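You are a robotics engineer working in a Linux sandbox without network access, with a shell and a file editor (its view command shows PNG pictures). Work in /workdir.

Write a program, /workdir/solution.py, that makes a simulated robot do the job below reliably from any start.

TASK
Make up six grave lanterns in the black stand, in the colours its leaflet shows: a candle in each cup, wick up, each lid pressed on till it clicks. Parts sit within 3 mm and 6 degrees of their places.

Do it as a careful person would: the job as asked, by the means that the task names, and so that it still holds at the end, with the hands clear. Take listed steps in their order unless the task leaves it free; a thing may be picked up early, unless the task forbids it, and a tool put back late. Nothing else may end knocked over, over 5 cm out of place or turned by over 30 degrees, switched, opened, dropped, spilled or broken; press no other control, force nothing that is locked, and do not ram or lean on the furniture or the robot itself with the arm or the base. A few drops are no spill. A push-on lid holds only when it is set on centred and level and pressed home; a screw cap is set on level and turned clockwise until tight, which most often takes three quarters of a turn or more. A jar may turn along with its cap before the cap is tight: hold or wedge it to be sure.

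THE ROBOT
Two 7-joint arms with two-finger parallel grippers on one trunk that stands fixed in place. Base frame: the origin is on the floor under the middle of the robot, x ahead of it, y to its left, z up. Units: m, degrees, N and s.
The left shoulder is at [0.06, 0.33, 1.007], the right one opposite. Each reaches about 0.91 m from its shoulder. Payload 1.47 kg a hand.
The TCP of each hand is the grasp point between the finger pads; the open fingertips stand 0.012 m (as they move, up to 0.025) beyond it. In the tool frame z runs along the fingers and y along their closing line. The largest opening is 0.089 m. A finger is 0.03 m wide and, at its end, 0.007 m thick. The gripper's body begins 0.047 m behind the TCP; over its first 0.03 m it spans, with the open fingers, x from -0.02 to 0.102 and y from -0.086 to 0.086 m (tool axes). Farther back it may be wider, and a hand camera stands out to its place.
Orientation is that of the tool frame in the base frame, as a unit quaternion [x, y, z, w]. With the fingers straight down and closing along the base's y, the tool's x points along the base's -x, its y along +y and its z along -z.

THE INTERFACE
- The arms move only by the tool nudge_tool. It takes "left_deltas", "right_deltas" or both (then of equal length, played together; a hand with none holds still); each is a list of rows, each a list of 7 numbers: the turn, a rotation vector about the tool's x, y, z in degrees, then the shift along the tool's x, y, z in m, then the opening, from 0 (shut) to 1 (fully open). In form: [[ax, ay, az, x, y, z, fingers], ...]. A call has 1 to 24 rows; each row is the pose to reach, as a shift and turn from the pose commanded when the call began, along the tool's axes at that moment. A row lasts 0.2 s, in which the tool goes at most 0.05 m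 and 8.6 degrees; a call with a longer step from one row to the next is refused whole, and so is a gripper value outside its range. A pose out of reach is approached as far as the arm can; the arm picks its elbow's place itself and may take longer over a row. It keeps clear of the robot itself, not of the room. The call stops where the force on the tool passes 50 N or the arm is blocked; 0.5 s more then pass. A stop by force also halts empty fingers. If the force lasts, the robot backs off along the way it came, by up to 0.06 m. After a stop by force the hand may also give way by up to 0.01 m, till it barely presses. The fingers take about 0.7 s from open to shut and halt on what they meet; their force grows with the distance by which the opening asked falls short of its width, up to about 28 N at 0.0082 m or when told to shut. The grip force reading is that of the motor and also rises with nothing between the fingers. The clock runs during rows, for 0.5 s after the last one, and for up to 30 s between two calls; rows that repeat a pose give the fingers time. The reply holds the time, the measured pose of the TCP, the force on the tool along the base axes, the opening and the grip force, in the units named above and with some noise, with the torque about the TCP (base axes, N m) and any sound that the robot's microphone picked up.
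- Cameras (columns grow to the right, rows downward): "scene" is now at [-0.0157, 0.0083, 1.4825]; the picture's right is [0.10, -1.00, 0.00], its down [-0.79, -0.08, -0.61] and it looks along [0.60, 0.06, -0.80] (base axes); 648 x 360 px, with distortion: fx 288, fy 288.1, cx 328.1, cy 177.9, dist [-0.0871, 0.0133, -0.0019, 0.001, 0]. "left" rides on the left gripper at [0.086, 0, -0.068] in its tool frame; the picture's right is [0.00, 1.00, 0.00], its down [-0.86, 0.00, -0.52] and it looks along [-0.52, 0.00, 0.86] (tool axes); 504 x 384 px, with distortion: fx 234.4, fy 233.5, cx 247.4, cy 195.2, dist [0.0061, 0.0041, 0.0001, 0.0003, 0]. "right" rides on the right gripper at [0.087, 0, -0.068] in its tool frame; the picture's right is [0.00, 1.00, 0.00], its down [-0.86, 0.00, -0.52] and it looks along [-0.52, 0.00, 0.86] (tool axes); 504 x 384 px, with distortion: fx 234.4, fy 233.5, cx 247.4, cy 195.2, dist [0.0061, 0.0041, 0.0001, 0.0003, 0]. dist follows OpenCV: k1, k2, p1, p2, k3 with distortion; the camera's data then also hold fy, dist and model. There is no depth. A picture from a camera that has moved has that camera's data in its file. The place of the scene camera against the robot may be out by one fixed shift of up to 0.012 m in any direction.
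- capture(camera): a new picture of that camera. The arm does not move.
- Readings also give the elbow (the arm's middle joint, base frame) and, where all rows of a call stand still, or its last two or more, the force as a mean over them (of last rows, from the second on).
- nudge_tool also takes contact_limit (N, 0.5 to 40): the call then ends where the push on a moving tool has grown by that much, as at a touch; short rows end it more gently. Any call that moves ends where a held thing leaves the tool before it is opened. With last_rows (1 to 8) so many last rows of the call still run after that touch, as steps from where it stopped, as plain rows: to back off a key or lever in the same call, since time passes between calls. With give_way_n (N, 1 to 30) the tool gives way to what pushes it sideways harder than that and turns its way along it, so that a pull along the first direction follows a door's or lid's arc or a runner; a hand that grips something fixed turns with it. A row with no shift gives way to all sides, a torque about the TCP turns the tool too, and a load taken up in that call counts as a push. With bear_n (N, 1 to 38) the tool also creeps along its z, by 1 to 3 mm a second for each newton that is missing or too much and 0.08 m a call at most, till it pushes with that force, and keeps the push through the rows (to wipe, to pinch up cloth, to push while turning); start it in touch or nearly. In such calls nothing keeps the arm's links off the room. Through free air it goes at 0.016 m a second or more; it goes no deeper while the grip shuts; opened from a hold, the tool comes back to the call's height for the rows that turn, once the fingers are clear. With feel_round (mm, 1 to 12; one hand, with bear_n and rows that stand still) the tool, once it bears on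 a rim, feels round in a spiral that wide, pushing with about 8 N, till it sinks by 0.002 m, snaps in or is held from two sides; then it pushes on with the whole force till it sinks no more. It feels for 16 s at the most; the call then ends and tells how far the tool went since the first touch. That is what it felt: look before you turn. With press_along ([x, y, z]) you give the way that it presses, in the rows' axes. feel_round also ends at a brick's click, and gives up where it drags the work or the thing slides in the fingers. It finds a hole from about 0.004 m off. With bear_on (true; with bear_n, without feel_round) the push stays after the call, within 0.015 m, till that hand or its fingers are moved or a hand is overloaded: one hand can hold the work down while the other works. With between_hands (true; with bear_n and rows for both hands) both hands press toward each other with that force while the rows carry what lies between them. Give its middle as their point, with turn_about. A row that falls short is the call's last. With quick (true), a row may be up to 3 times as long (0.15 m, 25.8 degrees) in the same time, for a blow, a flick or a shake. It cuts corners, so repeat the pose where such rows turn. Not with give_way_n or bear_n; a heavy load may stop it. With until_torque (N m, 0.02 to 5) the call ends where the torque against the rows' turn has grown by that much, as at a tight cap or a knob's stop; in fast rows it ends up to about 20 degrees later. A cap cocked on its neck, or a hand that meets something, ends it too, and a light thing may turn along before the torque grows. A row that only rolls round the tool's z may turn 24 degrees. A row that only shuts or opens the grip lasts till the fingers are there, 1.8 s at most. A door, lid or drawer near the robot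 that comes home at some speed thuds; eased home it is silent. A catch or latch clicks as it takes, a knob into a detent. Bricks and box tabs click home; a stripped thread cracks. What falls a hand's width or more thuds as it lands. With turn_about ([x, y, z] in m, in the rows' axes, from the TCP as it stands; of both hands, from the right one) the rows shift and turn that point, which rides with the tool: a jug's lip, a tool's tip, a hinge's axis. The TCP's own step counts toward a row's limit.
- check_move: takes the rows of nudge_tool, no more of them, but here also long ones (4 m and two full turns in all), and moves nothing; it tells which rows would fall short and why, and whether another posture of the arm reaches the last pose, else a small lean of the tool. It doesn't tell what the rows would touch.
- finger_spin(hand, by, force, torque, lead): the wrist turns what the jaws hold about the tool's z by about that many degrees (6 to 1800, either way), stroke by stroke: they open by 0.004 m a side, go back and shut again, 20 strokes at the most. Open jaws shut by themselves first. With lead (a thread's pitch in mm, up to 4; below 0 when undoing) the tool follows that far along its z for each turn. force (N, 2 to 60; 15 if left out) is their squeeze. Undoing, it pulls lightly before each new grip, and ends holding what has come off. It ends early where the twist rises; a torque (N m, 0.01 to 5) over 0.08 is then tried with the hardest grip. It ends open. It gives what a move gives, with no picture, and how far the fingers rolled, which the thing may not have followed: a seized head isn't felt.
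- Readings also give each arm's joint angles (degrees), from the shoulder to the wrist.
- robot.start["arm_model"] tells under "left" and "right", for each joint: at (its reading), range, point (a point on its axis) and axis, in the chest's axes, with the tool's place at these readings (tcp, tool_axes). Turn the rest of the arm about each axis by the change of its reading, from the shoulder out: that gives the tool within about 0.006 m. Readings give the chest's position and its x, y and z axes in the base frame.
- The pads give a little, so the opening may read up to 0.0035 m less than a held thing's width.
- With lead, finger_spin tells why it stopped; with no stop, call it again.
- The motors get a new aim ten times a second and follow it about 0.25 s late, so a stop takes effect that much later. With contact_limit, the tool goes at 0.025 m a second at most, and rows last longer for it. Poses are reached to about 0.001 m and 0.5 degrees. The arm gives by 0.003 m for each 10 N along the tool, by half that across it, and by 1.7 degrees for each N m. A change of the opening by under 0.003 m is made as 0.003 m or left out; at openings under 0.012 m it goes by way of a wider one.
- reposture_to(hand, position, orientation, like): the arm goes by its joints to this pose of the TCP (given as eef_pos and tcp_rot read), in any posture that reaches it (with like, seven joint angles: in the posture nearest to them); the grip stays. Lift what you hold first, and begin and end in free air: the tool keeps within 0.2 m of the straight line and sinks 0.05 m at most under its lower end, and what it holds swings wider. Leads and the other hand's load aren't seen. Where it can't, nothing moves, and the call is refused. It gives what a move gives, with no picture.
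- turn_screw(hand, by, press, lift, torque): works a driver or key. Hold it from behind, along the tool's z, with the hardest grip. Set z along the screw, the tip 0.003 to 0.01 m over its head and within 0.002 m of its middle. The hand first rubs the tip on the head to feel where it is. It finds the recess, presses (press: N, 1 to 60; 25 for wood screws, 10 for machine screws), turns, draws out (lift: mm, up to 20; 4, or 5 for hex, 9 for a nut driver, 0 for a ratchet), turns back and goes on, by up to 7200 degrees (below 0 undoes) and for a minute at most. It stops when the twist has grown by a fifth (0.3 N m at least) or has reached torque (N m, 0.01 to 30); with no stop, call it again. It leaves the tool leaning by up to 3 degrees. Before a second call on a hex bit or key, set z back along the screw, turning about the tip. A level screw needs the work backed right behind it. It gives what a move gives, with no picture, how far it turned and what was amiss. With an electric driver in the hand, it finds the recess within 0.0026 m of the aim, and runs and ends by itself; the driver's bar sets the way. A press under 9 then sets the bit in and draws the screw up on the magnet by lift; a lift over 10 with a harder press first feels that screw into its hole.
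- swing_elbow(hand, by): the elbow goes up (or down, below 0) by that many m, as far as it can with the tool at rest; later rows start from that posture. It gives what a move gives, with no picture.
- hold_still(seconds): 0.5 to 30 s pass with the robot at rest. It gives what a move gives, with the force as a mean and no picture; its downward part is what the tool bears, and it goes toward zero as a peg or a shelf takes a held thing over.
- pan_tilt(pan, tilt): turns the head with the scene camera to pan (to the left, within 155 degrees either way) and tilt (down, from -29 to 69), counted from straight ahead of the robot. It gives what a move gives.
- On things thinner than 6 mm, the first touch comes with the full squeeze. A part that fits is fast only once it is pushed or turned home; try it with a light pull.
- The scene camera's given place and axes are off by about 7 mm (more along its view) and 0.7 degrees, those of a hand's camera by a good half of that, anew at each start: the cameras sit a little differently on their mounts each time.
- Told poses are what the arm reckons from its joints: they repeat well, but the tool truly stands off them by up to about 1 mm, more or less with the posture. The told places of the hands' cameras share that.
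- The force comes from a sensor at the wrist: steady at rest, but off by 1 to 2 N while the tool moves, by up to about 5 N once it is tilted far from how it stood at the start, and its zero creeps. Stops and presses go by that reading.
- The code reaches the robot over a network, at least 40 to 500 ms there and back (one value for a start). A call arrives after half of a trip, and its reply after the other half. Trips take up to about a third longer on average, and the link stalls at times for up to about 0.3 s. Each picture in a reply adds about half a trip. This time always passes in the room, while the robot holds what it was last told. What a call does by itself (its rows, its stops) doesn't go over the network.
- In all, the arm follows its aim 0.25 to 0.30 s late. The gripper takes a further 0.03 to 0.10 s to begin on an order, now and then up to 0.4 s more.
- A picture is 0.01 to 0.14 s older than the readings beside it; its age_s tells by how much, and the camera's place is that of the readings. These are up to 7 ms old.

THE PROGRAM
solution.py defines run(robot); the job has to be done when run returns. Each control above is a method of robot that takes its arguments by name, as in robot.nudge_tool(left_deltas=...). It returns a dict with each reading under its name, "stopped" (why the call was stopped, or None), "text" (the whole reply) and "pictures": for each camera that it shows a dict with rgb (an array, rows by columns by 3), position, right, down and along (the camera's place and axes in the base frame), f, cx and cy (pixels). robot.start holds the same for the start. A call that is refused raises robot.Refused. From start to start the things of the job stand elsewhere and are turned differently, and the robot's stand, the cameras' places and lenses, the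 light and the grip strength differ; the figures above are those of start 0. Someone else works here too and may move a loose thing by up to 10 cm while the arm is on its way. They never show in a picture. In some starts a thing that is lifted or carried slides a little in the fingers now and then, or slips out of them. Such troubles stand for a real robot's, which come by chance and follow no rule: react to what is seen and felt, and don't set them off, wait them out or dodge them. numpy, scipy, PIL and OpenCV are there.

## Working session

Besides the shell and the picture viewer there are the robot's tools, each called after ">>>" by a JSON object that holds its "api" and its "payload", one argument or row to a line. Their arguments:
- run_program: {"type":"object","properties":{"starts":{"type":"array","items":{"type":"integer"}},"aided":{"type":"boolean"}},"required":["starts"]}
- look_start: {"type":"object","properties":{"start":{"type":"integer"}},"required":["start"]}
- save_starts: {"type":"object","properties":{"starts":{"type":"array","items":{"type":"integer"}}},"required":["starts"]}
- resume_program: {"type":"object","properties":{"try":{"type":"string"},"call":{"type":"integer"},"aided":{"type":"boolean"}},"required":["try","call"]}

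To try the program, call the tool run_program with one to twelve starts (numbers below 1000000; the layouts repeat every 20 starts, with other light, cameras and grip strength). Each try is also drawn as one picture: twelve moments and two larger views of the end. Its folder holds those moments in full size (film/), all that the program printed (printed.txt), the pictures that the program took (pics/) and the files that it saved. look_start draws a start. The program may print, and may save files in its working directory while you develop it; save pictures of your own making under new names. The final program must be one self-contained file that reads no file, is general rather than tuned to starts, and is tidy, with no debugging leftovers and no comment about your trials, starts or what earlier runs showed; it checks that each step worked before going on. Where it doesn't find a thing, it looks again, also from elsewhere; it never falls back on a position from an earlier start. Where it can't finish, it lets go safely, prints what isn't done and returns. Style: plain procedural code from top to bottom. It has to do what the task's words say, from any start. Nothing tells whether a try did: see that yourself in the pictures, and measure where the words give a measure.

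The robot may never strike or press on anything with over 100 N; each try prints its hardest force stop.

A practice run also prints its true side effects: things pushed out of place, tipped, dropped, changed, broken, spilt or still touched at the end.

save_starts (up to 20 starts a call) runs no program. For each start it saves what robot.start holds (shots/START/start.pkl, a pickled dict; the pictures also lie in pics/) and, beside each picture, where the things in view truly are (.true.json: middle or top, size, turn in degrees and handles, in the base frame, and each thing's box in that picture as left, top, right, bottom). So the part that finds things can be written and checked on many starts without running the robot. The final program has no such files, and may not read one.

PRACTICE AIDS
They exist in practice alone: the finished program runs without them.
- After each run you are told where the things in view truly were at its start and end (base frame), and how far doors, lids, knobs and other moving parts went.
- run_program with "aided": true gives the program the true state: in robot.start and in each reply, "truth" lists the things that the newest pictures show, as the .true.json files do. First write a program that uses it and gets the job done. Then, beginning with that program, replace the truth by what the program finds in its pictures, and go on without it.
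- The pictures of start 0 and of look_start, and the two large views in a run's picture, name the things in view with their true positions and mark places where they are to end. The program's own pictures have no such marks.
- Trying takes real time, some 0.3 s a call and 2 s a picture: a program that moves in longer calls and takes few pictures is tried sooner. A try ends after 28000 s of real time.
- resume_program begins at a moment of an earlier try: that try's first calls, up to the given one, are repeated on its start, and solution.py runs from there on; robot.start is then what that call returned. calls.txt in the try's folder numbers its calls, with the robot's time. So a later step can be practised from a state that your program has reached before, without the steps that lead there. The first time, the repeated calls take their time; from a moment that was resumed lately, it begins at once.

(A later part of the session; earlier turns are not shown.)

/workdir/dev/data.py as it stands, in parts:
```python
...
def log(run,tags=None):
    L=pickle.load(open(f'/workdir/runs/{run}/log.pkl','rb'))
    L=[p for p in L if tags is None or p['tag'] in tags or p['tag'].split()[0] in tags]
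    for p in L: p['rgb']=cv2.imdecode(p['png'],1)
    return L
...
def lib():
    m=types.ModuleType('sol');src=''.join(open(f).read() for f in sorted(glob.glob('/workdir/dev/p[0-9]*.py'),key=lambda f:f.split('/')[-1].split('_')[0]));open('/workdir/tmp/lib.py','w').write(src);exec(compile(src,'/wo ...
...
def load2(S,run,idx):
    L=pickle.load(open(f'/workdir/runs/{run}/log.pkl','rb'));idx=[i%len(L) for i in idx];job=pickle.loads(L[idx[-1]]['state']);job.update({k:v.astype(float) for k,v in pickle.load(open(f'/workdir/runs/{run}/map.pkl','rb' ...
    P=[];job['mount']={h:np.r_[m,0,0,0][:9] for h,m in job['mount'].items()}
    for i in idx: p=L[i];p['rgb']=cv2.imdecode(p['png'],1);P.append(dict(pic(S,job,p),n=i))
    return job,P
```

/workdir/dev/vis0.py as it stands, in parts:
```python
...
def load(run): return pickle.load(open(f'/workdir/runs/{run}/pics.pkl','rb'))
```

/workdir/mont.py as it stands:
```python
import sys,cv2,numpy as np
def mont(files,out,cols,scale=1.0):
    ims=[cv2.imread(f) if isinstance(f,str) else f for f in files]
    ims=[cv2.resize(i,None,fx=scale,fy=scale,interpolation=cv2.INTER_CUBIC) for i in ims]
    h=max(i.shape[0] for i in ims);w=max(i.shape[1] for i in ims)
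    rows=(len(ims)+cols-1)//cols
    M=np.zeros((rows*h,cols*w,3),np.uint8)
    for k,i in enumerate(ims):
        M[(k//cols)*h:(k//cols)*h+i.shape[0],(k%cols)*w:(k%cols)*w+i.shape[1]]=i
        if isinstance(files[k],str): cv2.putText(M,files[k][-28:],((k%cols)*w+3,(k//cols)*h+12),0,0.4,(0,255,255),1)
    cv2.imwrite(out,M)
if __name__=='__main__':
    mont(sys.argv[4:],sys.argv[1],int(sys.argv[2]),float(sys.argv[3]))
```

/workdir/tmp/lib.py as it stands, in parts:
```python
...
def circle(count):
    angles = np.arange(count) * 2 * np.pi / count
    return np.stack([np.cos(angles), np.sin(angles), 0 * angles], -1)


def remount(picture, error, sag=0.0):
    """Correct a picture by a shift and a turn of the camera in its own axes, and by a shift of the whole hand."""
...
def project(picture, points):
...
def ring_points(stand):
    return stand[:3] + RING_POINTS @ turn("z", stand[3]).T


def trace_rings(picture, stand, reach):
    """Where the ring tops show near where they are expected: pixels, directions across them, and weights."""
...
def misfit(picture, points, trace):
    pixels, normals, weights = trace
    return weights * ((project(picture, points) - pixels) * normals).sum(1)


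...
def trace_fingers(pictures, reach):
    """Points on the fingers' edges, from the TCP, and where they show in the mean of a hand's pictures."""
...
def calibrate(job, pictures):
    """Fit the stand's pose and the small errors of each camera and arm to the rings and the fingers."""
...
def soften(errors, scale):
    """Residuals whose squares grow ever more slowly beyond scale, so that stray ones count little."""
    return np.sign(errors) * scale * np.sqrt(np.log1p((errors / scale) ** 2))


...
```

```bash
cd /workdir/dev; python - <<'E'
from data import *
import glob,json
for run in ['033_start207','033_start205','033_start203']+[r.split('/')[-1] for r in glob.glob('/workdir/runs/*_start35')][-1:]:
    L=pickle.load(open(f'/workdir/runs/{run}/log.pkl','rb'))
    print(run)
    for i,p in enumerate(L[:22]): print(' ',i,p['cam'],np.round(p['reading'][p['cam']+'_joint angles']).astype(int),np.round(p['reading'][p['cam']+'_elbow'],2), p['reading']['chest position'])
    s=run.split('start')[1]
    t=json.load(open(f'/workdir/shots/{s}/pics/000_scene.true.json'))
    t=t if isinstance(t,list) else t.get('things',t)
    print([ (x['centre'],x['foot_top_z'],x['yaw']) for x in t if 'stand' in x['name']])
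E
head -12 /workdir/runs/033_start207/calls.txt | cut -c1-200
```

```text
033_start207
  0 left [-87  23 121 115 -34  58  35] [0.11 0.42 1.29] [-0.0, -0.0, 1.007]
  1 left [-92  35 137 121 -31  77  40] [0.09 0.47 1.27] [-0.0, -0.0, 1.007]
  2 left [-42  18  70  99 -32  48  29] [0.17 0.37 1.28] [-0.0, -0.0, 1.007]
  3 left [-75  15  73 103 -20  40   9] [0.13 0.41 1.29] [-0.0, -0.0, 1.007]
  4 left [-128   29  128  120  -29   56   16] [0.02 0.44 1.28] [-0.0, -0.0, 1.007]
  5 left [-139   43  142  127  -29   78   19] [-0.05  0.47  1.25] [-0.0, -0.0, 1.007]
  6 right [-88  22 122 114 -32  58  34] [ 0.11 -0.41  1.29] [-0.0, -0.0, 1.007]
  7 right [-93  35 138 121 -30  77  39] [ 0.09 -0.47  1.27] [-0.0, -0.0, 1.007]
  8 right [-41  17  68  99 -31  48  29] [ 0.17 -0.36  1.28] [-0.0, -0.0, 1.007]
  9 right [-76  15  73 104 -19  40   8] [ 0.13 -0.4   1.29] [-0.0, -0.0, 1.007]
  10 right [-129   29  129  121  -29   56   16] [ 0.02 -0.44  1.28] [-0.0, -0.0, 1.007]
  11 right [-139   43  142  127  -29   78   19] [-0.05 -0.47  1.25] [-0.0, -0.0, 1.007]
  12 left [-111  -23  135  112   28   34  -19] [0.15 0.2  1.26] [-0.0, -0.0, 1.007]
  13 left [-136  -31  149   85   33   65  -83] [0.21 0.22 1.24] [-0.0, -0.0, 1.007]
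  14 left [-102  -45  116   85   30   65   47] [0.15 0.12 1.2 ] [-0.0, -0.0, 1.007]
  15 right [-114  -28  143  103   27   36  -18] [ 0.16 -0.18  1.25] [-0.0, -0.0, 1.007]
  16 right [-108  -47  126   73   26   67   51] [ 0.17 -0.12  1.18] [-0.0, -0.0, 1.007]
  17 right [-134  -39  150   73   35   70  -81] [ 0.23 -0.19  1.21] [-0.0, -0.0, 1.007]
  18 right [-112  -62  140   54   38   59   -4] [ 0.2  -0.09  1.11] [-0.0, -0.0, 1.007]
  19 right [-112  -66  143   57   38   52   -4] [ 0.2  -0.08  1.09] [-0.0, -0.0, 1.007]
  20 right [-123  -40  141   89   40   49  -46] [ 0.21 -0.16  1.2 ] [-0.0, -0.0, 1.007]
  21 right [-125  -45  140   76   39   57  -42] [ 0.22 -0.16  1.19] [-0.0, -0.0, 1.007]
[([0.629, 0.034, 0.771], [0.742, 0.8], -107.0)]
033_start205
  0 left [-87  23 121 114 -34  58  34] [0.11 0.42 1.29] [0.0001, -0.0, 1.0071]
  1 left [-93  35 137 121 -30  77  40] [0.09 0.47 1.27] [0.0001, -0.0, 1.0071]
  2 left [-42  18  70  98 -32  48  30] [0.17 0.36 1.28] [0.0001, -0.0, 1.0071]
  3 left [-75  15  73 103 -20  40   9] [0.13 0.41 1.29] [0.0001, -0.0, 1.0071]
  4 left [-129   29  129  120  -29   56   15] [0.02 0.44 1.28] [0.0001, -0.0, 1.0071]
  5 left [-139   43  142  127  -29   78   19] [-0.05  0.47  1.25] [0.0001, -0.0, 1.0071]
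  6 right [-88  22 121 114 -33  58  34] [ 0.11 -0.41  1.29] [0.0001, -0.0, 1.0071]
  7 right [-93  35 138 121 -30  77  39] [ 0.09 -0.47  1.27] [0.0001, -0.0, 1.0071]
  8 right [-42  18  70  99 -32  48  30] [ 0.17 -0.37  1.28] [0.0001, -0.0, 1.0071]
  9 right [-75  16  73 103 -20  40   8] [ 0.13 -0.41  1.28] [0.0001, -0.0, 1.0071]
  10 right [-129   29  128  120  -29   56   16] [ 0.02 -0.44  1.28] [0.0001, -0.0, 1.0071]
  11 right [-138   43  142  127  -29   78   19] [-0.05 -0.47  1.25] [0.0001, -0.0, 1.0071]
  12 left [-118  -34  141   97   32   39  -20] [0.18 0.17 1.23] [0.0001, -0.0, 1.0071]
  13 left [-137  -45  148   65   38   73  -81] [0.25 0.19 1.18] [0.0001, -0.0, 1.0071]
  14 left [-112  -57  118   64   38   73   47] [0.2  0.11 1.15] [0.0001, -0.0, 1.0071]
  15 right [-117  -30  139  102   32   37  -20] [ 0.17 -0.18  1.24] [0.0001, -0.0, 1.0071]
  16 right [-112  -50  123   73   30   67   49] [ 0.19 -0.12  1.17] [0.0001, -0.0, 1.0071]
  17 right [-138  -41  147   73   38   70  -83] [ 0.25 -0.2   1.2 ] [0.0001, -0.0, 1.0071]
  18 right [-120  -57  144   68   48   44  -35] [ 0.22 -0.11  1.13] [0.0001, -0.0, 1.0071]
  19 right [-122  -62  148   68   51   37  -39] [ 0.23 -0.11  1.1 ] [0.0001, -0.0, 1.0071]
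  20 right [-132  -46  149   80   50   47  -64] [ 0.24 -0.17  1.18] [0.0001, -0.0, 1.0071]
  21 right [-133  -51  148   65   47   55  -56] [ 0.26 -0.16  1.16] [0.0001, -0.0, 1.0071]
[([0.664, -0.02, 0.762], [0.733, 0.791], -89.0)]
033_start203
  0 left [-87  23 121 115 -34  58  35] [0.11 0.42 1.29] [0.0, -0.0001, 1.0072]
  1 left [-92  35 138 121 -31  77  39] [0.09 0.47 1.27] [0.0, -0.0001, 1.0072]
  2 left [-42  18  70  99 -33  48  30] [0.17 0.37 1.28] [0.0, -0.0001, 1.0072]
  3 left [-76  16  74 103 -21  40   9] [0.13 0.41 1.28] [0.0, -0.0001, 1.0072]
  4 left [-129   29  129  121  -29   56   16] [0.02 0.44 1.28] [0.0, -0.0001, 1.0072]
  5 left [-138   44  141  127  -29   78   19] [-0.05  0.47  1.25] [0.0, -0.0001, 1.0072]
  6 right [-87  23 120 114 -34  58  35] [ 0.11 -0.42  1.29] [0.0, -0.0001, 1.0072]
  7 right [-92  35 137 121 -31  77  40] [ 0.09 -0.47  1.27] [0.0, -0.0001, 1.0072]
  8 right [-42  17  69  99 -32  48  29] [ 0.17 -0.36  1.28] [0.0, -0.0001, 1.0072]
  9 right [-76  15  74 103 -21  40   9] [ 0.13 -0.41  1.29] [0.0, -0.0001, 1.0072]
  10 right [-129   29  128  121  -30   56   16] [ 0.02 -0.45  1.28] [0.0, -0.0001, 1.0072]
  11 right [-138   43  142  127  -29   78   19] [-0.05 -0.47  1.25] [0.0, -0.0001, 1.0072]
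  12 left [-108  -25  144  106   25   35  -17] [0.14 0.19 1.25] [0.0, -0.0001, 1.0072]
  13 left [-127  -37  149   76   35   69  -82] [0.21 0.17 1.21] [0.0, -0.0001, 1.0072]
  14 left [-96 -49 119  77  31  67  47] [0.13 0.1  1.18] [0.0, -0.0001, 1.0072]
  15 right [-100  -10  125  128   16   28  -12] [ 0.12 -0.26  1.29] [0.0, -0.0001, 1.0072]
  16 right [-92 -31 113 105  18  56  52] [ 0.11 -0.16  1.25] [0.0, -0.0001, 1.0072]
  17 right [-127  -19  141  104   30   59  -84] [ 0.17 -0.24  1.27] [0.0, -0.0001, 1.0072]
  18 right [-104  -36  142   95   28   53  -27] [ 0.14 -0.14  1.22] [0.0, -0.0001, 1.0072]
  19 right [-107  -42  146   96   32   46  -30] [ 0.16 -0.12  1.2 ] [0.0, -0.0001, 1.0072]
  20 right [-120  -37  138   92   31   58  -40] [ 0.19 -0.17  1.22] [0.0, -0.0001, 1.0072]
  21 right [-124  -42  139   76   31   68  -37] [ 0.22 -0.16  1.2 ] [0.0, -0.0001, 1.0072]
[([0.581, -0.086, 0.77], [0.741, 0.799], -96.0)]
018_start35
  0 left [-87  23 121 115 -34  58  35] [0.11 0.42 1.29] [-0.0, 0.0001, 1.0069]
  1 left [-93  36 138 122 -31  77  40] [0.09 0.47 1.27] [-0.0, 0.0001, 1.0069]
  2 left [-42  18  70  98 -33  48  29] [0.17 0.37 1.28] [-0.0, 0.0001, 1.0069]
  3 left [-75  16  73 103 -21  41   9] [0.13 0.41 1.28] [-0.0, 0.0001, 1.0069]
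  4 left [-129   29  129  121  -29   56   16] [0.02 0.44 1.28] [-0.0, 0.0001, 1.0069]
  5 left [-139   43  142  127  -29   78   19] [-0.05  0.46  1.25] [-0.0, 0.0001, 1.0069]
  6 right [-88  23 121 114 -32  58  34] [ 0.11 -0.42  1.29] [-0.0, 0.0001, 1.0069]
  7 right [-93  35 138 121 -30  77  39] [ 0.09 -0.47  1.27] [-0.0, 0.0001, 1.0069]
  8 right [-42  18  69  98 -32  48  29] [ 0.17 -0.36  1.28] [-0.0, 0.0001, 1.0069]
  9 right [-75  15  73 103 -20  40   8] [ 0.13 -0.41  1.29] [-0.0, 0.0001, 1.0069]
  10 right [-129   30  128  121  -30   56   17] [ 0.02 -0.45  1.28] [-0.0, 0.0001, 1.0069]
  11 right [-138   44  142  127  -30   78   20] [-0.05 -0.47  1.25] [-0.0, 0.0001, 1.0069]
  12 left [-111  -19  132  118   27   31  -18] [0.14 0.22 1.27] [-0.0, 0.0001, 1.0069]
  13 left [-135  -27  146   93   32   62  -84] [0.2  0.23 1.25] [-0.0, 0.0001, 1.0069]
  14 left [-102  -39  117   94   25   60   48] [0.15 0.14 1.22] [-0.0, 0.0001, 1.0069]
  15 right [-114  -28  148  105   28   28  -19] [ 0.16 -0.18  1.24] [-0.0, 0.0001, 1.0069]
  16 right [-111  -52  130   63   26   71   52] [ 0.19 -0.11  1.16] [-0.0, 0.0001, 1.0069]
  17 right [-133  -46  151   63   36   73  -80] [ 0.24 -0.17  1.18] [-0.0, 0.0001, 1.0069]
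  18 right [-104  -43  148   86   42   43  -47] [ 0.14 -0.11  1.19] [-0.0, 0.0001, 1.0069]
  19 right [-107  -49  153   87   47   36  -51] [ 0.16 -0.1   1.16] [-0.0, 0.0001, 1.0069]
  20 right [-83 -26 130 104  33  36 -21] [ 0.08 -0.17  1.26] [-0.0, 0.0001, 1.0069]
  21 right [-92 -54 121  60  33  76  48] [ 0.11 -0.08  1.16] [-0.0, 0.0001, 1.0069]
[([0.626, 0.084, 0.765], [0.736, 0.794], -85.0)]
1 1.1 s nudge_tool
2 6.0 s reposture_to
3 7.6 s nudge_tool
4 12.5 s reposture_to
5 16.4 s nudge_tool
6 17.7 s hold_still
7 17.9 s capture
8 20.0 s nudge_tool
9 21.3 s hold_still
10 21.6 s capture
11 24.3 s nudge_tool
12 25.6 s hold_still
```

```bash
cd /workdir/runs; for r in 033_start207 033_start205 033_start203; do echo $r; grep -A4 -E "^press_lid" $r/trace.txt | grep -E "guarded" | cut -c1-150; done; grep -E "pick_up|sight|locate_seat|guarded|lower_in|press_lid|slid" 033_start207/trace.txt | sed -E 's/\[\(.*//; s/-> [a-z]+@[^|]*//' | cut -c1-110 | awk '/pick_up/{n=0} {n++; if(n<9)print}' | tail -90
```

```text
033_start207
  guarded False left 3.8 [-0.3, -2.2, 2.0] t 2045.5 J [-30  55  74  90 -54  76  30]
  guarded False left 8.2 [0.5, 0.6, 1.4] t 2119.1 J [-15  45  61  92 -41  69  24]
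  guarded False left 8.9 [1.0, -0.1, 1.5] t 2169.3 J [ -8  52  57  71 -43  78  -9]
  guarded False left 9.2 [0.1, 0.3, 1.7] t 2433.4 J [  8  48  43  73 -32  71  26]
  guarded False left 3.7 [0.2, -2.5, 2.0] t 2477.4 J [-16  49  62  87 -44  72  45]
  guarded False left 3.9 [0.3, -2.9, 2.4] t 2531.6 J [ -5  54  48  60 -38  80  86]
  guarded False left 9.5 [-0.1, 0.3, 1.5] t 2748.0 J [  1  58  56  60 -45  71  -2]
  guarded False left 3.6 [0.5, -2.7, 1.2] t 2794.3 J [  2  61  59  53 -49  86 -32]
033_start205
  guarded False left 7.3 [-0.5, 0.2, 0.6] t 747.4 J [ -5  54  56  74 -44  74  12]
  guarded False left 7.5 [-0.6, -0.6, 0.6] t 805.6 J [ 11  60  51  56 -43  80   7]
  guarded False left 7.4 [0.0, -0.5, 0.6] t 856.2 J [-17  45  54  87 -38  68   2]
  guarded False left 7.2 [-0.3, 0.0, 0.7] t 914.5 J [  4  54  32  54 -26  78  70]
  guarded False left 6.6 [-1.6, -0.5, 0.6] t 983.9 J [ -1  65  63  55 -51  69 -13]
  guarded False left 8.3 [-0.3, 0.1, 0.1] t 1055.0 J [  0  70  70  54 -58  68 -13]
033_start203
  guarded False left 4.1 [-0.8, -0.1, 0.3] t 705.4 J [-15  51  69  91 -50  73  28]
  guarded False left 4.0 [-0.7, -0.2, 0.3] t 757.9 J [ -6  58  66  67 -51  83   3]
  guarded False left 4.2 [-0.6, 0.2, 0.6] t 808.6 J [-21  52  68  83 -49  78  -4]
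  guarded False left 4.3 [-0.8, 0.2, 0.4] t 859.6 J [-36  48  72  94 -47  74 -12]
  guarded False left 4.7 [-0.5, 0.0, 0.3] t 919.0 J [  7  48  52  78 -38  71  20]
  guarded False left 4.5 [-0.8, -0.2, 0.9] t 982.4 J [-44  31  71 115 -35  59  44]
  locate_seat  pics[159] 2 -> (644.9,-55.7,787.6) | (0.7,-0.1,0.0) q1.00
  lower_in  left (644.9,-55.7,787.6) h-53/l10 -> True | 
    guarded True left -0.6 [-0.2, -2.0, 0.9] t 1856.3 J [ -1  63  65  65 -55  72   2]
pick_up  right white@(527.2,-175.7,742.3) s0.97 
  sight | (-0.2,1.7,0.0) m0.99/1.00 pic161
  guarded True left 0.4 [0.1, 0.0, 0.9] t 1881.5 J [-45  43  70 119 -50  56  34]
  sight | (-0.9,0.1,0.0) m0.92/1.00 pic162
  locate_seat  pics[163] 4 -> (591.9,46.0,763.6) | (0.8,1.8,0.0) q1.00
  lower_in  right (591.9,46.0,763.6) h35/l-0 -> True | 
    guarded False left 3.7 [0.1, 0.3, 0.9] t 1901.4 J [  0  58  60  72 -50  76  24]
pick_up  right white@(745.5,-254.2,742.8) s0.94 
  sight | (-0.7,2.3,0.0) m0.85/1.00 pic165
  guarded True left 0.2 [0.6, 0.4, 1.1] t 1918.5 J [-33  59  56  83 -56  51  18]
  sight | (-1.2,0.4,-0.0) m0.85/1.00 pic166
  !! slid pic 167 (1.2,-0.1,-1.9) 0.3 deg
  locate_seat  pics[167] 1 -> (667.5,22.2,787.6) | (-0.1,1.4,0.0) q1.00
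  lower_in  right (667.5,22.2,787.6) h50/l15 -> True | 
    guarded True left 2.4 [0.9, 1.7, 4.6] t 1943.8 J [-10  59  64  76 -53  61   4]
pick_up  left white@(827.6,297.0,742.6) s0.89 
  sight | (-1.7,-0.1,-0.2) m0.78/1.00 pic169
  guarded True left -0.1 [-0.2, -2.2, 1.5] t 1972.0 J [-37  74  65  71 -69  43   6]
  sight | (-0.1,-0.4,-0.5) m0.81/1.00 pic170
  !! slid pic 171 (-1.1,-0.2,2.2) 0.1 deg
  locate_seat  pics[171] 0 -> (686.7,98.3,787.6) | (-4.3,1.0,0.0) q0.76
  lower_in  left (686.7,98.3,787.6) h19/l30 -> True | 
    guarded True left 0.1 [0.2, -2.3, 0.4] t 1992.7 J [-19  46  60  95 -77  60  88]
pick_up  left gold@(449.2,-48.9,741.4) s0.97 
  sight | (0.3,0.4,-0.1) m0.96/1.00 pic173
  guarded True left -0.6 [-0.2, -2.2, 1.4] t 2012.2 J [-12  60  69 106 -64  63  38]
  sight | (-0.1,0.1,-0.5) m0.87/1.00 pic174
  locate_seat  pics[175] 3 -> (614.5,121.1,763.6) | (-0.0,0.4,0.0) q1.00
  lower_in  left (614.5,121.1,763.6) h-21/l0 -> True | 
    guarded False left 4.2 [-0.4, -1.7, 2.2] t 2029.2 J [-29  58  72  91 -57  75  31]
press_lid  3 -> True | 
pick_up  right gold@(460.2,-138.5,740.8) s0.89 
  sight | (-0.1,1.8,0.1) m0.98/1.00 pic177
  guarded True left 0.5 [0.5, 0.3, 1.2] t 2073.1 J [-37  35  61 131 -49  42  45]
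  sight | (-1.8,0.2,0.7) m0.97/1.00 pic178
  locate_seat  pics[179] 5 -> (567.7,-31.0,763.6) | (-0.0,1.2,0.0) q0.99
  lower_in  right (567.7,-31.0,763.6) h30/l0 -> False | !!
    guarded False left 10.1 [0.2, 0.1, 0.6] t 2092.1 J [-15  47  61  94 -44  66  26]
  !! slid pic 180 (-0.3,0.3,-2.0) 0.1 deg
pick_up  right gold@(522.4,-272.3,742.9) s0.98 
  sight | (0.1,1.8,0.1) m0.99/1.00 pic182
  guarded True left -0.4 [0.6, 0.2, 1.0] t 2137.8 J [-49  35  56 127 -46  42  32]
  sight | (-1.3,0.2,0.5) m0.98/1.00 pic183
  locate_seat  pics[184] 2 -> (644.9,-53.9,787.6) | (0.7,1.8,0.0) q0.99
  lower_in  right (644.9,-53.9,787.6) h55/l-0 -> True | 
    guarded False left 6.9 [0.3, 0.0, 2.0] t 2153.1 J [ -9  55  58  73 -46  76  -8]
press_lid  2 -> True | 
pick_up  right gold@(648.1,-255.5,741.4) s0.93 
  sight | (-1.2,3.2,0.1) m0.97/1.00 pic186
  guarded True left 0.4 [0.5, 0.4, 1.5] t 2188.4 J [-31  47  45 101 -45  46  28]
  sight | (-0.9,0.5,0.6) m0.95/1.00 pic187
  !! slid pic 188 (1.0,0.2,-2.3) 0.2 deg
  locate_seat  pics[188] 1 -> (667.4,21.9,787.6) | (-0.2,1.1,0.0) q0.95
  lower_in  right (667.4,21.9,787.6) h50/l5 -> False | !!
    guarded False left 7.5 [0.5, 0.5, 1.8] t 2207.8 J [  4  59  51  60 -43  72  -3]
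pick_up  right gold@(536.5,-152.4,741.6) s0.93 
  sight | (3.1,-0.4,0.2) m0.99/1.00 pic197
  guarded True left 0.1 [0.4, 0.1, 1.3] t 2331.1 J [-20  34  42 118 -35  40  33]
  sight | (-1.8,0.2,0.7) m0.97/1.00 pic198
  !! slid pic 199 (-0.6,0.4,-2.5) 0.0 deg
  locate_seat  pics[199] 4 -> (591.2,45.1,763.6) | (0.1,0.9,0.0) q0.96
  lower_in  right (591.2,45.1,763.6) h25/l0 -> False | !!
    guarded False left 7.7 [0.3, 0.8, 1.8] t 2354.0 J [  6  50  45  75 -36  68  28]
pick_up  left gold@(397.5,-220.5,742.3) s0.98 
  sight | (0.4,0.3,-0.1) m0.95/1.00 pic209
  guarded True left -0.5 [0.3, -2.7, 1.7] t 2495.5 J [ 22  66  58  77 -57  68  27]
  sight | (-0.1,-0.5,-0.7) m0.88/1.00 pic210
  !! slid pic 211 (-1.4,-0.3,4.2) 1.1 deg
  locate_seat  pics[211] 0 -> (690.4,98.1,787.6) | (-0.6,0.7,0.0) q0.99
  lower_in  left (690.4,98.1,787.6) h50/l-0 -> True | 
    guarded True left 1.0 [0.7, -2.6, 3.8] t 2518.5 J [ -4  55  46  61 -37  77  85]
pick_up  right gold@(651.3,-167.1,741.1) s0.95 
  sight | (-0.6,4.4,0.2) m0.98/1.00 pic213
  guarded True left 0.1 [-0.1, 0.2, 1.2] t 2563.3 J [-23  56  52  92 -56  58  83]
  sight | (-1.7,1.9,0.5) m0.88/1.00 pic214
  !! slid pic 215 (0.5,-0.1,-3.6) 0.2 deg
  locate_seat  pics[215] 1 -> (667.4,22.7,787.6) | (-0.2,1.8,0.0) q0.96
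  lower_in  right (667.4,22.7,787.6) h50/l5 -> False | !!
    guarded False left 8.7 [-0.5, 0.4, 1.9] t 2586.3 J [  1  66  65  57 -56  79   1]
pick_up  right gold@(560.3,-151.1,741.6) s0.95 
  sight | (2.3,0.0,0.1) m0.97/1.00 pic224
  guarded True left -0.5 [0.2, 0.2, 1.0] t 2711.1 J [-30  42  52 116 -52  43  44]
  sight | (-2.1,0.2,0.5) m0.98/1.00 pic225
  locate_seat  pics[226] 1 -> (666.9,23.5,787.6) | (-0.7,2.6,0.0) q0.98
  lower_in  right (666.9,23.5,787.6) h50/l5 -> True | 
    guarded False left 6.0 [-0.2, 0.3, 1.4] t 2731.8 J [  4  62  55  57 -47  76  -2]
press_lid  1 -> False | !!
```

```bash
cd /workdir/dev; rm -f ../tmp/*.png; python - <<'E'
from data import *
S=lib();rows=[]
for run in ['033_start207','033_start205','033_start203']:
    job,P=load2(S,run,list(range(19)));P=P[12:18]+P[:12];row=[]
    for h in S.HANDS:
        own=[p for p in P if p['camera']==h];pts,(px,n,w)=S.trace_fingers(own,4.5);exp=S.project(own[0],own[0]['tool'][0]+pts)
        print(run,h,((exp-px)*n).sum(1).round(1),w.round(1))
        mean=np.mean([p['image'] for p in own],0)[...,::-1].clip(0,255).astype(np.uint8)
        for side in (slice(0,14),slice(14,28)):
            c=(exp[side].min(0)+exp[side].max(0))/2;k=4;size=340
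            M=np.array([[k,0,size/2-k*c[0]],[0,k,size/2-k*c[1]]]);im=cv2.warpAffine(mean,M,(size,size),flags=cv2.INTER_CUBIC);im=(255*(im/255.)**.6).astype(np.uint8)
            for a,b in zip(exp[side],px[side]):
                cv2.circle(im,tuple((M@[*a,1]).round().astype(int).tolist()),2,(0,255,0),-1);cv2.circle(im,tuple((M@[*b,1]).round().astype(int).tolist()),1,(255,0,255),-1)
            row.append(im)
    rows.append(np.hstack(row))
cv2.imwrite('/workdir/tmp/a.png',np.vstack(rows))
import pickle;s=pickle.load(open('/workdir/shots/207/start.pkl','rb'));print(s['arm_model']['right'])
E
```

```text
033_start207 left [ 0.3 -0.   0.2  0.2 -0.2 -0.2 -0.1 -0.1 -0.1 -0.2  0.  -0.3 -0.3 -0.4  0.  -0.  -0.  -0.  -0.3 -0.1 -0.3 -0.2  0.1  0.  -0.  -0.  -0.  -0. ] [1. 1. 1. 1. 1. 1. 1. 1. 1. 1. 1. 1. 1. 1. 1. 1. 1. 1. 1. 1. 1. 1. 1. 1. 1. 1. 1. 1.]
033_start207 right [ 0.2  0.2  0.2  0.1  0.1  0.2 -0.1  0.  -0.1 -0.1 -0.1 -0.  -0.1 -0.1 -0.  -0.  -0.1 -0.1 -0.4 -0.3 -0.4 -0.   0.3  0.1 -0.2 -0.2 -0.3 -0.3] [1. 1. 1. 1. 1. 1. 1. 1. 1. 1. 1. 1. 1. 1. 1. 1. 1. 1. 1. 1. 1. 1. 1. 1. 1. 1. 1. 1.]
033_start205 left [ 0.1 -0.1 -0.1  0.3  0.  -0.  -0.1 -0.1  0.1  0.  -0.1 -0.  -0.1 -0.1  0.1  0.   0.  -0.  -0.1  0.1  0.   0.1  0.1  0.  -0.   0.   0.1  0. ] [1. 1. 1. 1. 1. 1. 1. 1. 1. 1. 1. 1. 1. 1. 1. 1. 1. 1. 1. 1. 1. 1. 1. 1. 1. 1. 1. 1.]
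033_start205 right [-0.1 -0.3 -0.3 -0.3 -0.  -0.1 -0.  -0.3  0.   0.2 -0.3 -0.2 -0.2 -0.4  0.5  0.5  0.5  0.4  0.2 -0.3 -0.1 -0.1 -0.3 -0.   0.2 -0.  -0.3 -0.2] [1. 1. 1. 1. 1. 1. 1. 1. 1. 1. 1. 1. 1. 1. 1. 1. 1. 1. 1. 1. 1. 1. 1. 1. 1. 1. 1. 1.]
033_start203 left [ 0.3  0.2  0.2  0.3  0.  -0.3 -0.3 -0.2 -0.1 -0.  -0.1 -0.1 -0.1 -0.2 -0.  -0.1 -0.1 -0.1 -0.3 -0.2 -0.  -0.   0.   0.1 -0.  -0.1 -0.2 -0. ] [1. 1. 1. 1. 1. 1. 1. 1. 1. 1. 1. 1. 1. 1. 1. 1. 1. 1. 1. 1. 1. 1. 1. 1. 1. 1. 1. 1.]
033_start203 right [-0.1 -0.1 -0.1 -0.1 -0.3 -0.1 -0.  -0.1  0.   0.   0.1  0.2 -0.1 -0.1  0.4  0.4  0.4  0.4 -0.  -0.2 -0.3 -0.1 -0.1  0.2 -0.  -0.2 -0.2 -0.3] [1.  1.  1.  1.  1.  1.  1.  1.  1.  1.  1.  1.  1.  1.  1.  1.  1.  1.  1.  1.  1.  1.  1.  1.  0.9 1.  1.  1. ]
{'at': [65.91, -23.98, -37.55, 122.58, -14.68, 77.09, -146.04], 'range': [[-175.0, 175.0], [-116.0, 118.0], [-175.0, 175.0], [-3.0, 181.0], [-175.0, 175.0], [-95.0, 178.0], [-175.0, 175.0]], 'point': [[0.06, -0.33, 0.0], [0.06, -0.33, 0.0], [0.0114, -0.4387, 0.2677], [0.0561, -0.4171, 0.2846], [0.3574, -0.2366, 0.2823], [0.3574, -0.2366, 0.2823], [0.4205, -0.1938, 0.1855]], 'axis': [[0.0, 0.0, 1.0], [-0.9129, 0.4082, 0.0], [-0.1659, -0.371, 0.9137], [-0.4964, 0.832, 0.2477], [0.8074, 0.5474, -0.2204], [-0.5611, 0.8278, 0.0005], [0.0023, 0.0021, -1.0]], 'slides': [False, False, False, False, False, False, False], 'tcp': [0.4208, -0.1934, 0.0357], 'tool_axes': [[-1.0, -0.003, -0.0023], [-0.003, 1.0, 0.0021], [0.0023, 0.0021, -1.0]]}
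```

View /workdir/tmp/a.png

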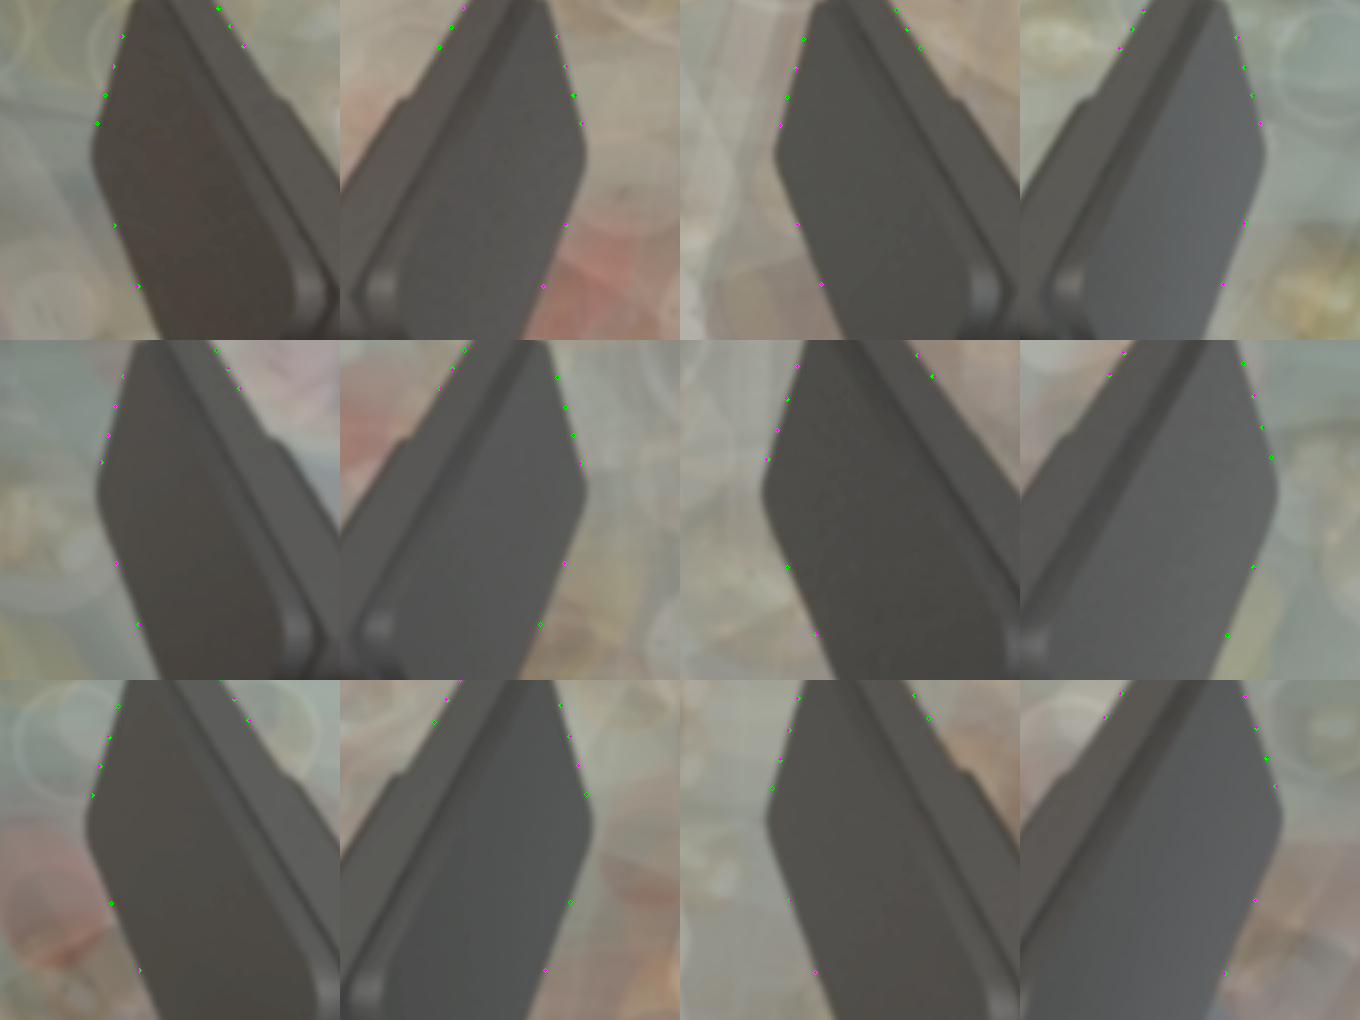

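```bash
cd /workdir/dev; cat > t16.py <<'E'
from data import *
from scipy.optimize import least_squares
from scipy.spatial.transform import Rotation as Ro
S=lib()
def joints(model,q):
    R=np.eye(3);t=np.zeros(3);pts=[];axs=[]
    for a0,p,a,qq in zip(model['at'],np.array(model['point']),np.array(model['axis']),q):
        pts.append(R@p+t);axs.append(R@a);r=Ro.from_rotvec(a/np.linalg.norm(a)*np.radians(qq-a0)).as_matrix();t=R@(p-r@p)+t;R=R@r
    return np.array(pts)+[0,0,1.007],np.array(axs),R@model['tcp']+t+[0,0,1.007]
def fit(run,js,os,extra=(),verbose=False):
    st0=pickle.load(open(f'/workdir/shots/{run.split("start")[1]}/start.pkl','rb'));AM=st0['arm_model']
    job,P=load2(S,run,list(extra)+list(range(18)));job['held']={};X=P[:len(extra)];P=P[len(extra):];P=P[12:]+P[:12];S.calibrate(job,P)
    by=[[p for p in P if p['camera']==h] for h in S.HANDS];ft=[S.trace_fingers(o,4.5) for o in by]
    for p in X:S.remount(p,job['mount'][p['camera']]*np.r_[[1]*6,0,0,0])
    rt=[S.trace_rings(p,job['stand'],2.5) for p in P]+[S.trace_rings(p,job['stand'],5) for p in X];P=P+X
    for p in P:
        pts,axs,tcp=joints(AM[p['camera']],p['reading'][p['camera']+'_joint angles']);p['J']=(pts,axs)
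    first=job['stand'].copy();sp=np.r_[[.004]*3,[.007]*3,[os]*3,[np.radians(js)]*7];out={}
    def res(v):
        st=first+v[:4]*[.03,.03,.03,10];E=dict(zip(S.HANDS,v[4:36].reshape(2,16)*sp));sg=.0003*v[36:].reshape(-1,3);b=[]
        for p,s in zip(P,sg): S.remount(p,E[p['camera']][:9],s)
        for o,(pts,t) in zip(by,ft): b.append(S.misfit(o[0],o[0]['tool'][0]+pts,t))
        for p in P:
            d=E[p['camera']][9:];pts,axs=p['J'];p['eye']=p['eye']+d@np.cross(axs,p['eye']-pts);p['axes']=p['axes']@Ro.from_rotvec(d@axs).as_matrix().T
        R=S.ring_points(st);a=np.concatenate([S.misfit(p,R,t) for p,t in zip(P,rt)])
        b=np.concatenate(b);out.update(st=st,E=E,sag=sg.std()*1000,a=a[a!=0].std(),b=b.std());return np.r_[v,S.soften(a,.42),2.5*S.soften(b,.83)]
    r=least_squares(res,np.zeros(36+3*len(P)),max_nfev=15);res(r.x)
    def err(h,q): pts,axs,tcp=joints(AM[h],q);return (1000*(out['E'][h][9:]@np.cross(axs,tcp-pts)+out['E'][h][6:9])).round(1).tolist()
    print(run[9:],js,os,'cost %.0f'%r.cost,'sag %.2f ring %.2f fing %.2f'%(out['sag'],out['a'],out['b']),(out['st'][:3]*1000).round(1),'work',[err(h,[-8,52,57,71,-43,78,0]) for h in S.HANDS],'flip',[err(h,[-112,-45,140,85,33,55,0]) for h in S.HANDS])
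    if js: print('    ',[np.degrees(out['E'][h][9:]).round(2).tolist() for h in S.HANDS],flush=True)
if __name__=='__main__':
  for run in sys.argv[1:]:
    for js,os in ((0,0),(0,.002),(.1,0),(.3,0)): fit(run,js,os)
E
(python t16.py 033_start207 033_start203 > ../tmp/a.txt &  python t16.py 033_start205 018_start35 > ../tmp/b.txt; wait); cat ../tmp/a.txt ../tmp/b.txt
```

```text
207 0 0 cost 168 sag 0.29 ring 0.86 fing 0.20 [629.7  33.3 743.4] work [[0.0, 0.0, 0.0], [0.0, 0.0, 0.0]] flip [[0.0, 0.0, 0.0], [0.0, 0.0, 0.0]]
207 0 0.002 cost 88 sag 0.21 ring 0.32 fing 0.20 [629.4  32.2 741.5] work [[-0.5, -1.7, -2.3], [0.5, 1.7, 2.3]] flip [[-0.5, -1.7, -2.3], [0.5, 1.7, 2.3]]
207 0.1 0 cost 54 sag 0.11 ring 0.17 fing 0.16 [628.8  33.8 742.4] work [[-0.8, -1.0, 0.5], [-0.2, 0.1, -0.6]] flip [[-0.9, 0.1, -1.6], [-0.4, 2.7, 3.0]]
     [[0.08, -0.1, -0.0, 0.09, 0.01, 0.0, -0.01], [-0.05, 0.23, 0.12, -0.22, 0.19, 0.15, 0.05]]
207 0.3 0 cost 41 sag 0.08 ring 0.16 fing 0.16 [628.8  33.6 742.5] work [[-0.8, -1.3, 0.5], [0.1, -0.9, -0.2]] flip [[-1.1, -0.2, -1.5], [-0.1, 2.3, 3.0]]
     [[0.14, -0.12, -0.03, 0.08, -0.0, -0.0, -0.02], [-0.24, 0.27, 0.25, -0.26, 0.27, 0.21, 0.03]]
203 0 0 cost 44 sag 0.10 ring 0.17 fing 0.19 [581.6 -86.  741.9] work [[0.0, 0.0, 0.0], [0.0, 0.0, 0.0]] flip [[0.0, 0.0, 0.0], [0.0, 0.0, 0.0]]
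203 0 0.002 cost 43 sag 0.10 ring 0.17 fing 0.19 [581.6 -86.  741.9] work [[0.1, 0.0, 0.1], [-0.1, -0.0, -0.1]] flip [[0.1, 0.0, 0.1], [-0.1, -0.0, -0.1]]
203 0.1 0 cost 38 sag 0.07 ring 0.16 fing 0.16 [581.3 -86.1 741.5] work [[0.1, -0.1, 0.6], [-0.1, 0.1, 0.7]] flip [[-0.2, -0.1, -0.4], [-0.4, -0.1, -1.0]]
     [[0.01, -0.04, 0.02, -0.02, -0.01, 0.02, -0.07], [0.01, -0.08, 0.0, 0.01, 0.03, 0.03, -0.11]]
203 0.3 0 cost 36 sag 0.06 ring 0.16 fing 0.15 [581.4 -86.  741.5] work [[0.3, 0.2, 0.8], [0.1, -0.0, 1.3]] flip [[-0.1, 0.0, -0.5], [-0.3, -0.0, -1.2]]
     [[-0.02, -0.06, 0.02, -0.04, 0.01, 0.03, -0.16], [-0.0, -0.12, 0.01, -0.03, 0.06, 0.04, -0.23]]
205 0 0 cost 105 sag 0.35 ring 0.25 fing 0.26 [664.2 -20.9 732.2] work [[0.0, 0.0, 0.0], [0.0, 0.0, 0.0]] flip [[0.0, 0.0, 0.0], [0.0, 0.0, 0.0]]
205 0 0.002 cost 76 sag 0.23 ring 0.24 fing 0.21 [664.1 -20.9 732. ] work [[0.8, -0.8, -0.3], [-0.8, 0.8, 0.3]] flip [[0.8, -0.8, -0.3], [-0.8, 0.8, 0.3]]
205 0.1 0 cost 51 sag 0.11 ring 0.17 fing 0.15 [663.6 -20.4 732.8] work [[-0.2, 0.1, -0.4], [-0.3, 0.3, -0.4]] flip [[0.1, -0.1, 0.5], [-1.3, 1.4, 1.0]]
     [[-0.0, 0.03, -0.03, -0.01, 0.1, 0.02, 0.04], [0.16, 0.07, -0.01, -0.1, -0.18, 0.19, -0.16]]
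205 0.3 0 cost 42 sag 0.09 ring 0.17 fing 0.13 [663.5 -20.3 732.9] work [[-0.3, 0.2, -0.6], [-0.4, 0.3, -0.6]] flip [[0.1, -0.1, 0.6], [-1.4, 1.6, 1.3]]
     [[-0.01, 0.04, -0.03, -0.0, 0.11, 0.03, 0.08], [0.23, 0.06, -0.08, -0.12, -0.22, 0.22, -0.29]]
35 0 0 cost 115 sag 0.34 ring 0.32 fing 0.22 [625.1  84.1 735.8] work [[0.0, 0.0, 0.0], [0.0, 0.0, 0.0]] flip [[0.0, 0.0, 0.0], [0.0, 0.0, 0.0]]
35 0 0.002 cost 54 sag 0.14 ring 0.20 fing 0.19 [625.   83.8 735.2] work [[-1.0, -0.7, -1.6], [1.0, 0.7, 1.6]] flip [[-1.0, -0.7, -1.6], [1.0, 0.7, 1.6]]
35 0.1 0 cost 42 sag 0.09 ring 0.16 fing 0.15 [625.4  84.1 736.1] work [[-0.4, -0.8, 0.3], [1.0, -1.0, -0.1]] flip [[-0.6, -0.3, -0.7], [1.2, 0.8, 2.4]]
     [[0.05, -0.03, 0.03, 0.04, -0.02, -0.03, 0.06], [-0.05, 0.09, -0.06, -0.19, 0.1, 0.01, 0.06]]
35 0.3 0 cost 38 sag 0.08 ring 0.16 fing 0.15 [625.5  84.  736.2] work [[-0.4, -1.0, 0.2], [1.2, -1.4, 0.1]] flip [[-0.6, -0.4, -0.6], [1.3, 0.8, 2.4]]
     [[0.07, -0.03, 0.02, 0.04, -0.03, -0.04, 0.11], [-0.09, 0.09, -0.04, -0.22, 0.13, 0.04, 0.08]]
```

```bash
cd /workdir/dev; cat ed.py; grep -n "told\|\"mount\"\|remount" p*.py; cat t14.py; cat x7.py
```

```text
import re
def sub(f,a,b):
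    s=open(f).read();assert s.count(a)==1,(f,a,s.count(a));open(f,'w').write(s.replace(a,b))
def func(f,name,new):
    s=open(f).read();m=re.search(r'^def %s\(.*?(?=^\S|\Z)'%name,s[:],re.S|re.M)
    i=s.index('def %s('%name);m=re.search(r'\n\n\n(?=\S)|\n\Z',s[i:]);j=i+m.end()
    tail=m.group(0)
    open(f,'w').write(s[:i]+(new.strip('\n')+tail if new.strip() else '')+s[j:])
p1_head.py:32:# Gripping: width between the pads, how far the jaws are told to go under it, height of the fingertips over
p2_move.py:34:def told_pose(job, hand):
p2_move.py:41:    place, axes = told_pose(job, hand)
p2_move.py:42:    return place + job["mount"][hand][6:], axes
p3_see.py:10:def remount(picture, error, sag=0.0):
p3_see.py:12:    told = np.array([picture["right"], picture["down"], picture["along"]], float)
p3_see.py:14:    picture["eye"] = np.array(picture["position"], float) + shift @ told + offset + sag
p3_see.py:15:    picture["axes"] = Rotation.from_rotvec(swing).as_matrix() @ told
p3_see.py:16:    picture["tool"] = (picture["told"][0] + offset + sag, picture["told"][1])
p3_see.py:106:                   told=told_pose(job, hand), opening=job["reading"][hand + "_opening"])
p3_see.py:113:    remount(picture, job["mount"][hand])
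p3_see.py:238:        job["mount"].update(zip(hands, errors.reshape(-1, 9) * hand_spread))
p3_see.py:240:            remount(picture, job["mount"][picture["camera"]], sag)
p6_job.py:429:           "mount": dict.fromkeys(HANDS, np.zeros(9)), "loose": [], "stacks": [[] for _ in SEATS],
# replays the survey of logged runs with the present code, and prints its margins
from data import *
import os,time
S=lib()
def replay(run):
    L=pickle.load(open(f'/workdir/runs/{run}/log.pkl','rb'));old=pickle.loads(L[min(18,len(L)-1)]['state']);L=L[:18]
    job=newjob();job['held']={};job['heard']='';P=[]
    for p in L: p['rgb']=cv2.imdecode(p['png'],1)
    P=[pic(S,job,p) for p in L[:12]]
    job['stand']=S.search_stand(job,P,np.arange(.68,.82,.01));S.calibrate(job,P);job.update(table=job['stand'][2],loose=[])
    C=[pic(S,job,p) for p in L[12:]];S.calibrate(job,C+P);job['table']=job['stand'][2]
    parts=S.find_parts(job,P+C,sorted(S.KIND));need=S.missing(job);good=[];extra=[]
    for p in parts:
        if p['colour'] in need: need.remove(p['colour']);good.append(p)
        else: extra.append(p)
    def tip(m):
        p=dict(C[0]);S.remount(p,np.r_[m,0,0,0][:9]);t,a=p['tool'];return S.project(p,t+.03*a[:,2])*S.pixel_size(p,t+.03*a[:,2])*1000
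    w=min(good,key=lambda p:p['score'])
    print(run[4:],'ring %.2f'%min(S.ring_share(p,job['stand']) for p in C),'need',need,'min %s %.2f'%(w['colour'][0],w['score']),'extra',[(p['colour'][0],round(p['score'],2)) for p in extra[:1]],
      'dstand',((job['stand']-old['stand'])[:3]*1000).round(1),'dtip',[round(float(np.linalg.norm(tip(job['mount'][h])-tip(old['mount'][h]))),1) for h in S.HANDS],flush=True)
seen={}
for d in sorted(glob.glob('/workdir/runs/0[1-9]*/log.pkl')):
    r=d.split('/')[-2]
    if r[:3]>='014': seen[r.split('start')[1]]=r
for r in list(seen.values())[int(sys.argv[1])::2]:
    try: replay(r)
    except Exception as e: print(r,repr(e))
# survey only, one round
SPREADS=(0.0,)
def assemble(job): pass
def report(job): pass
```

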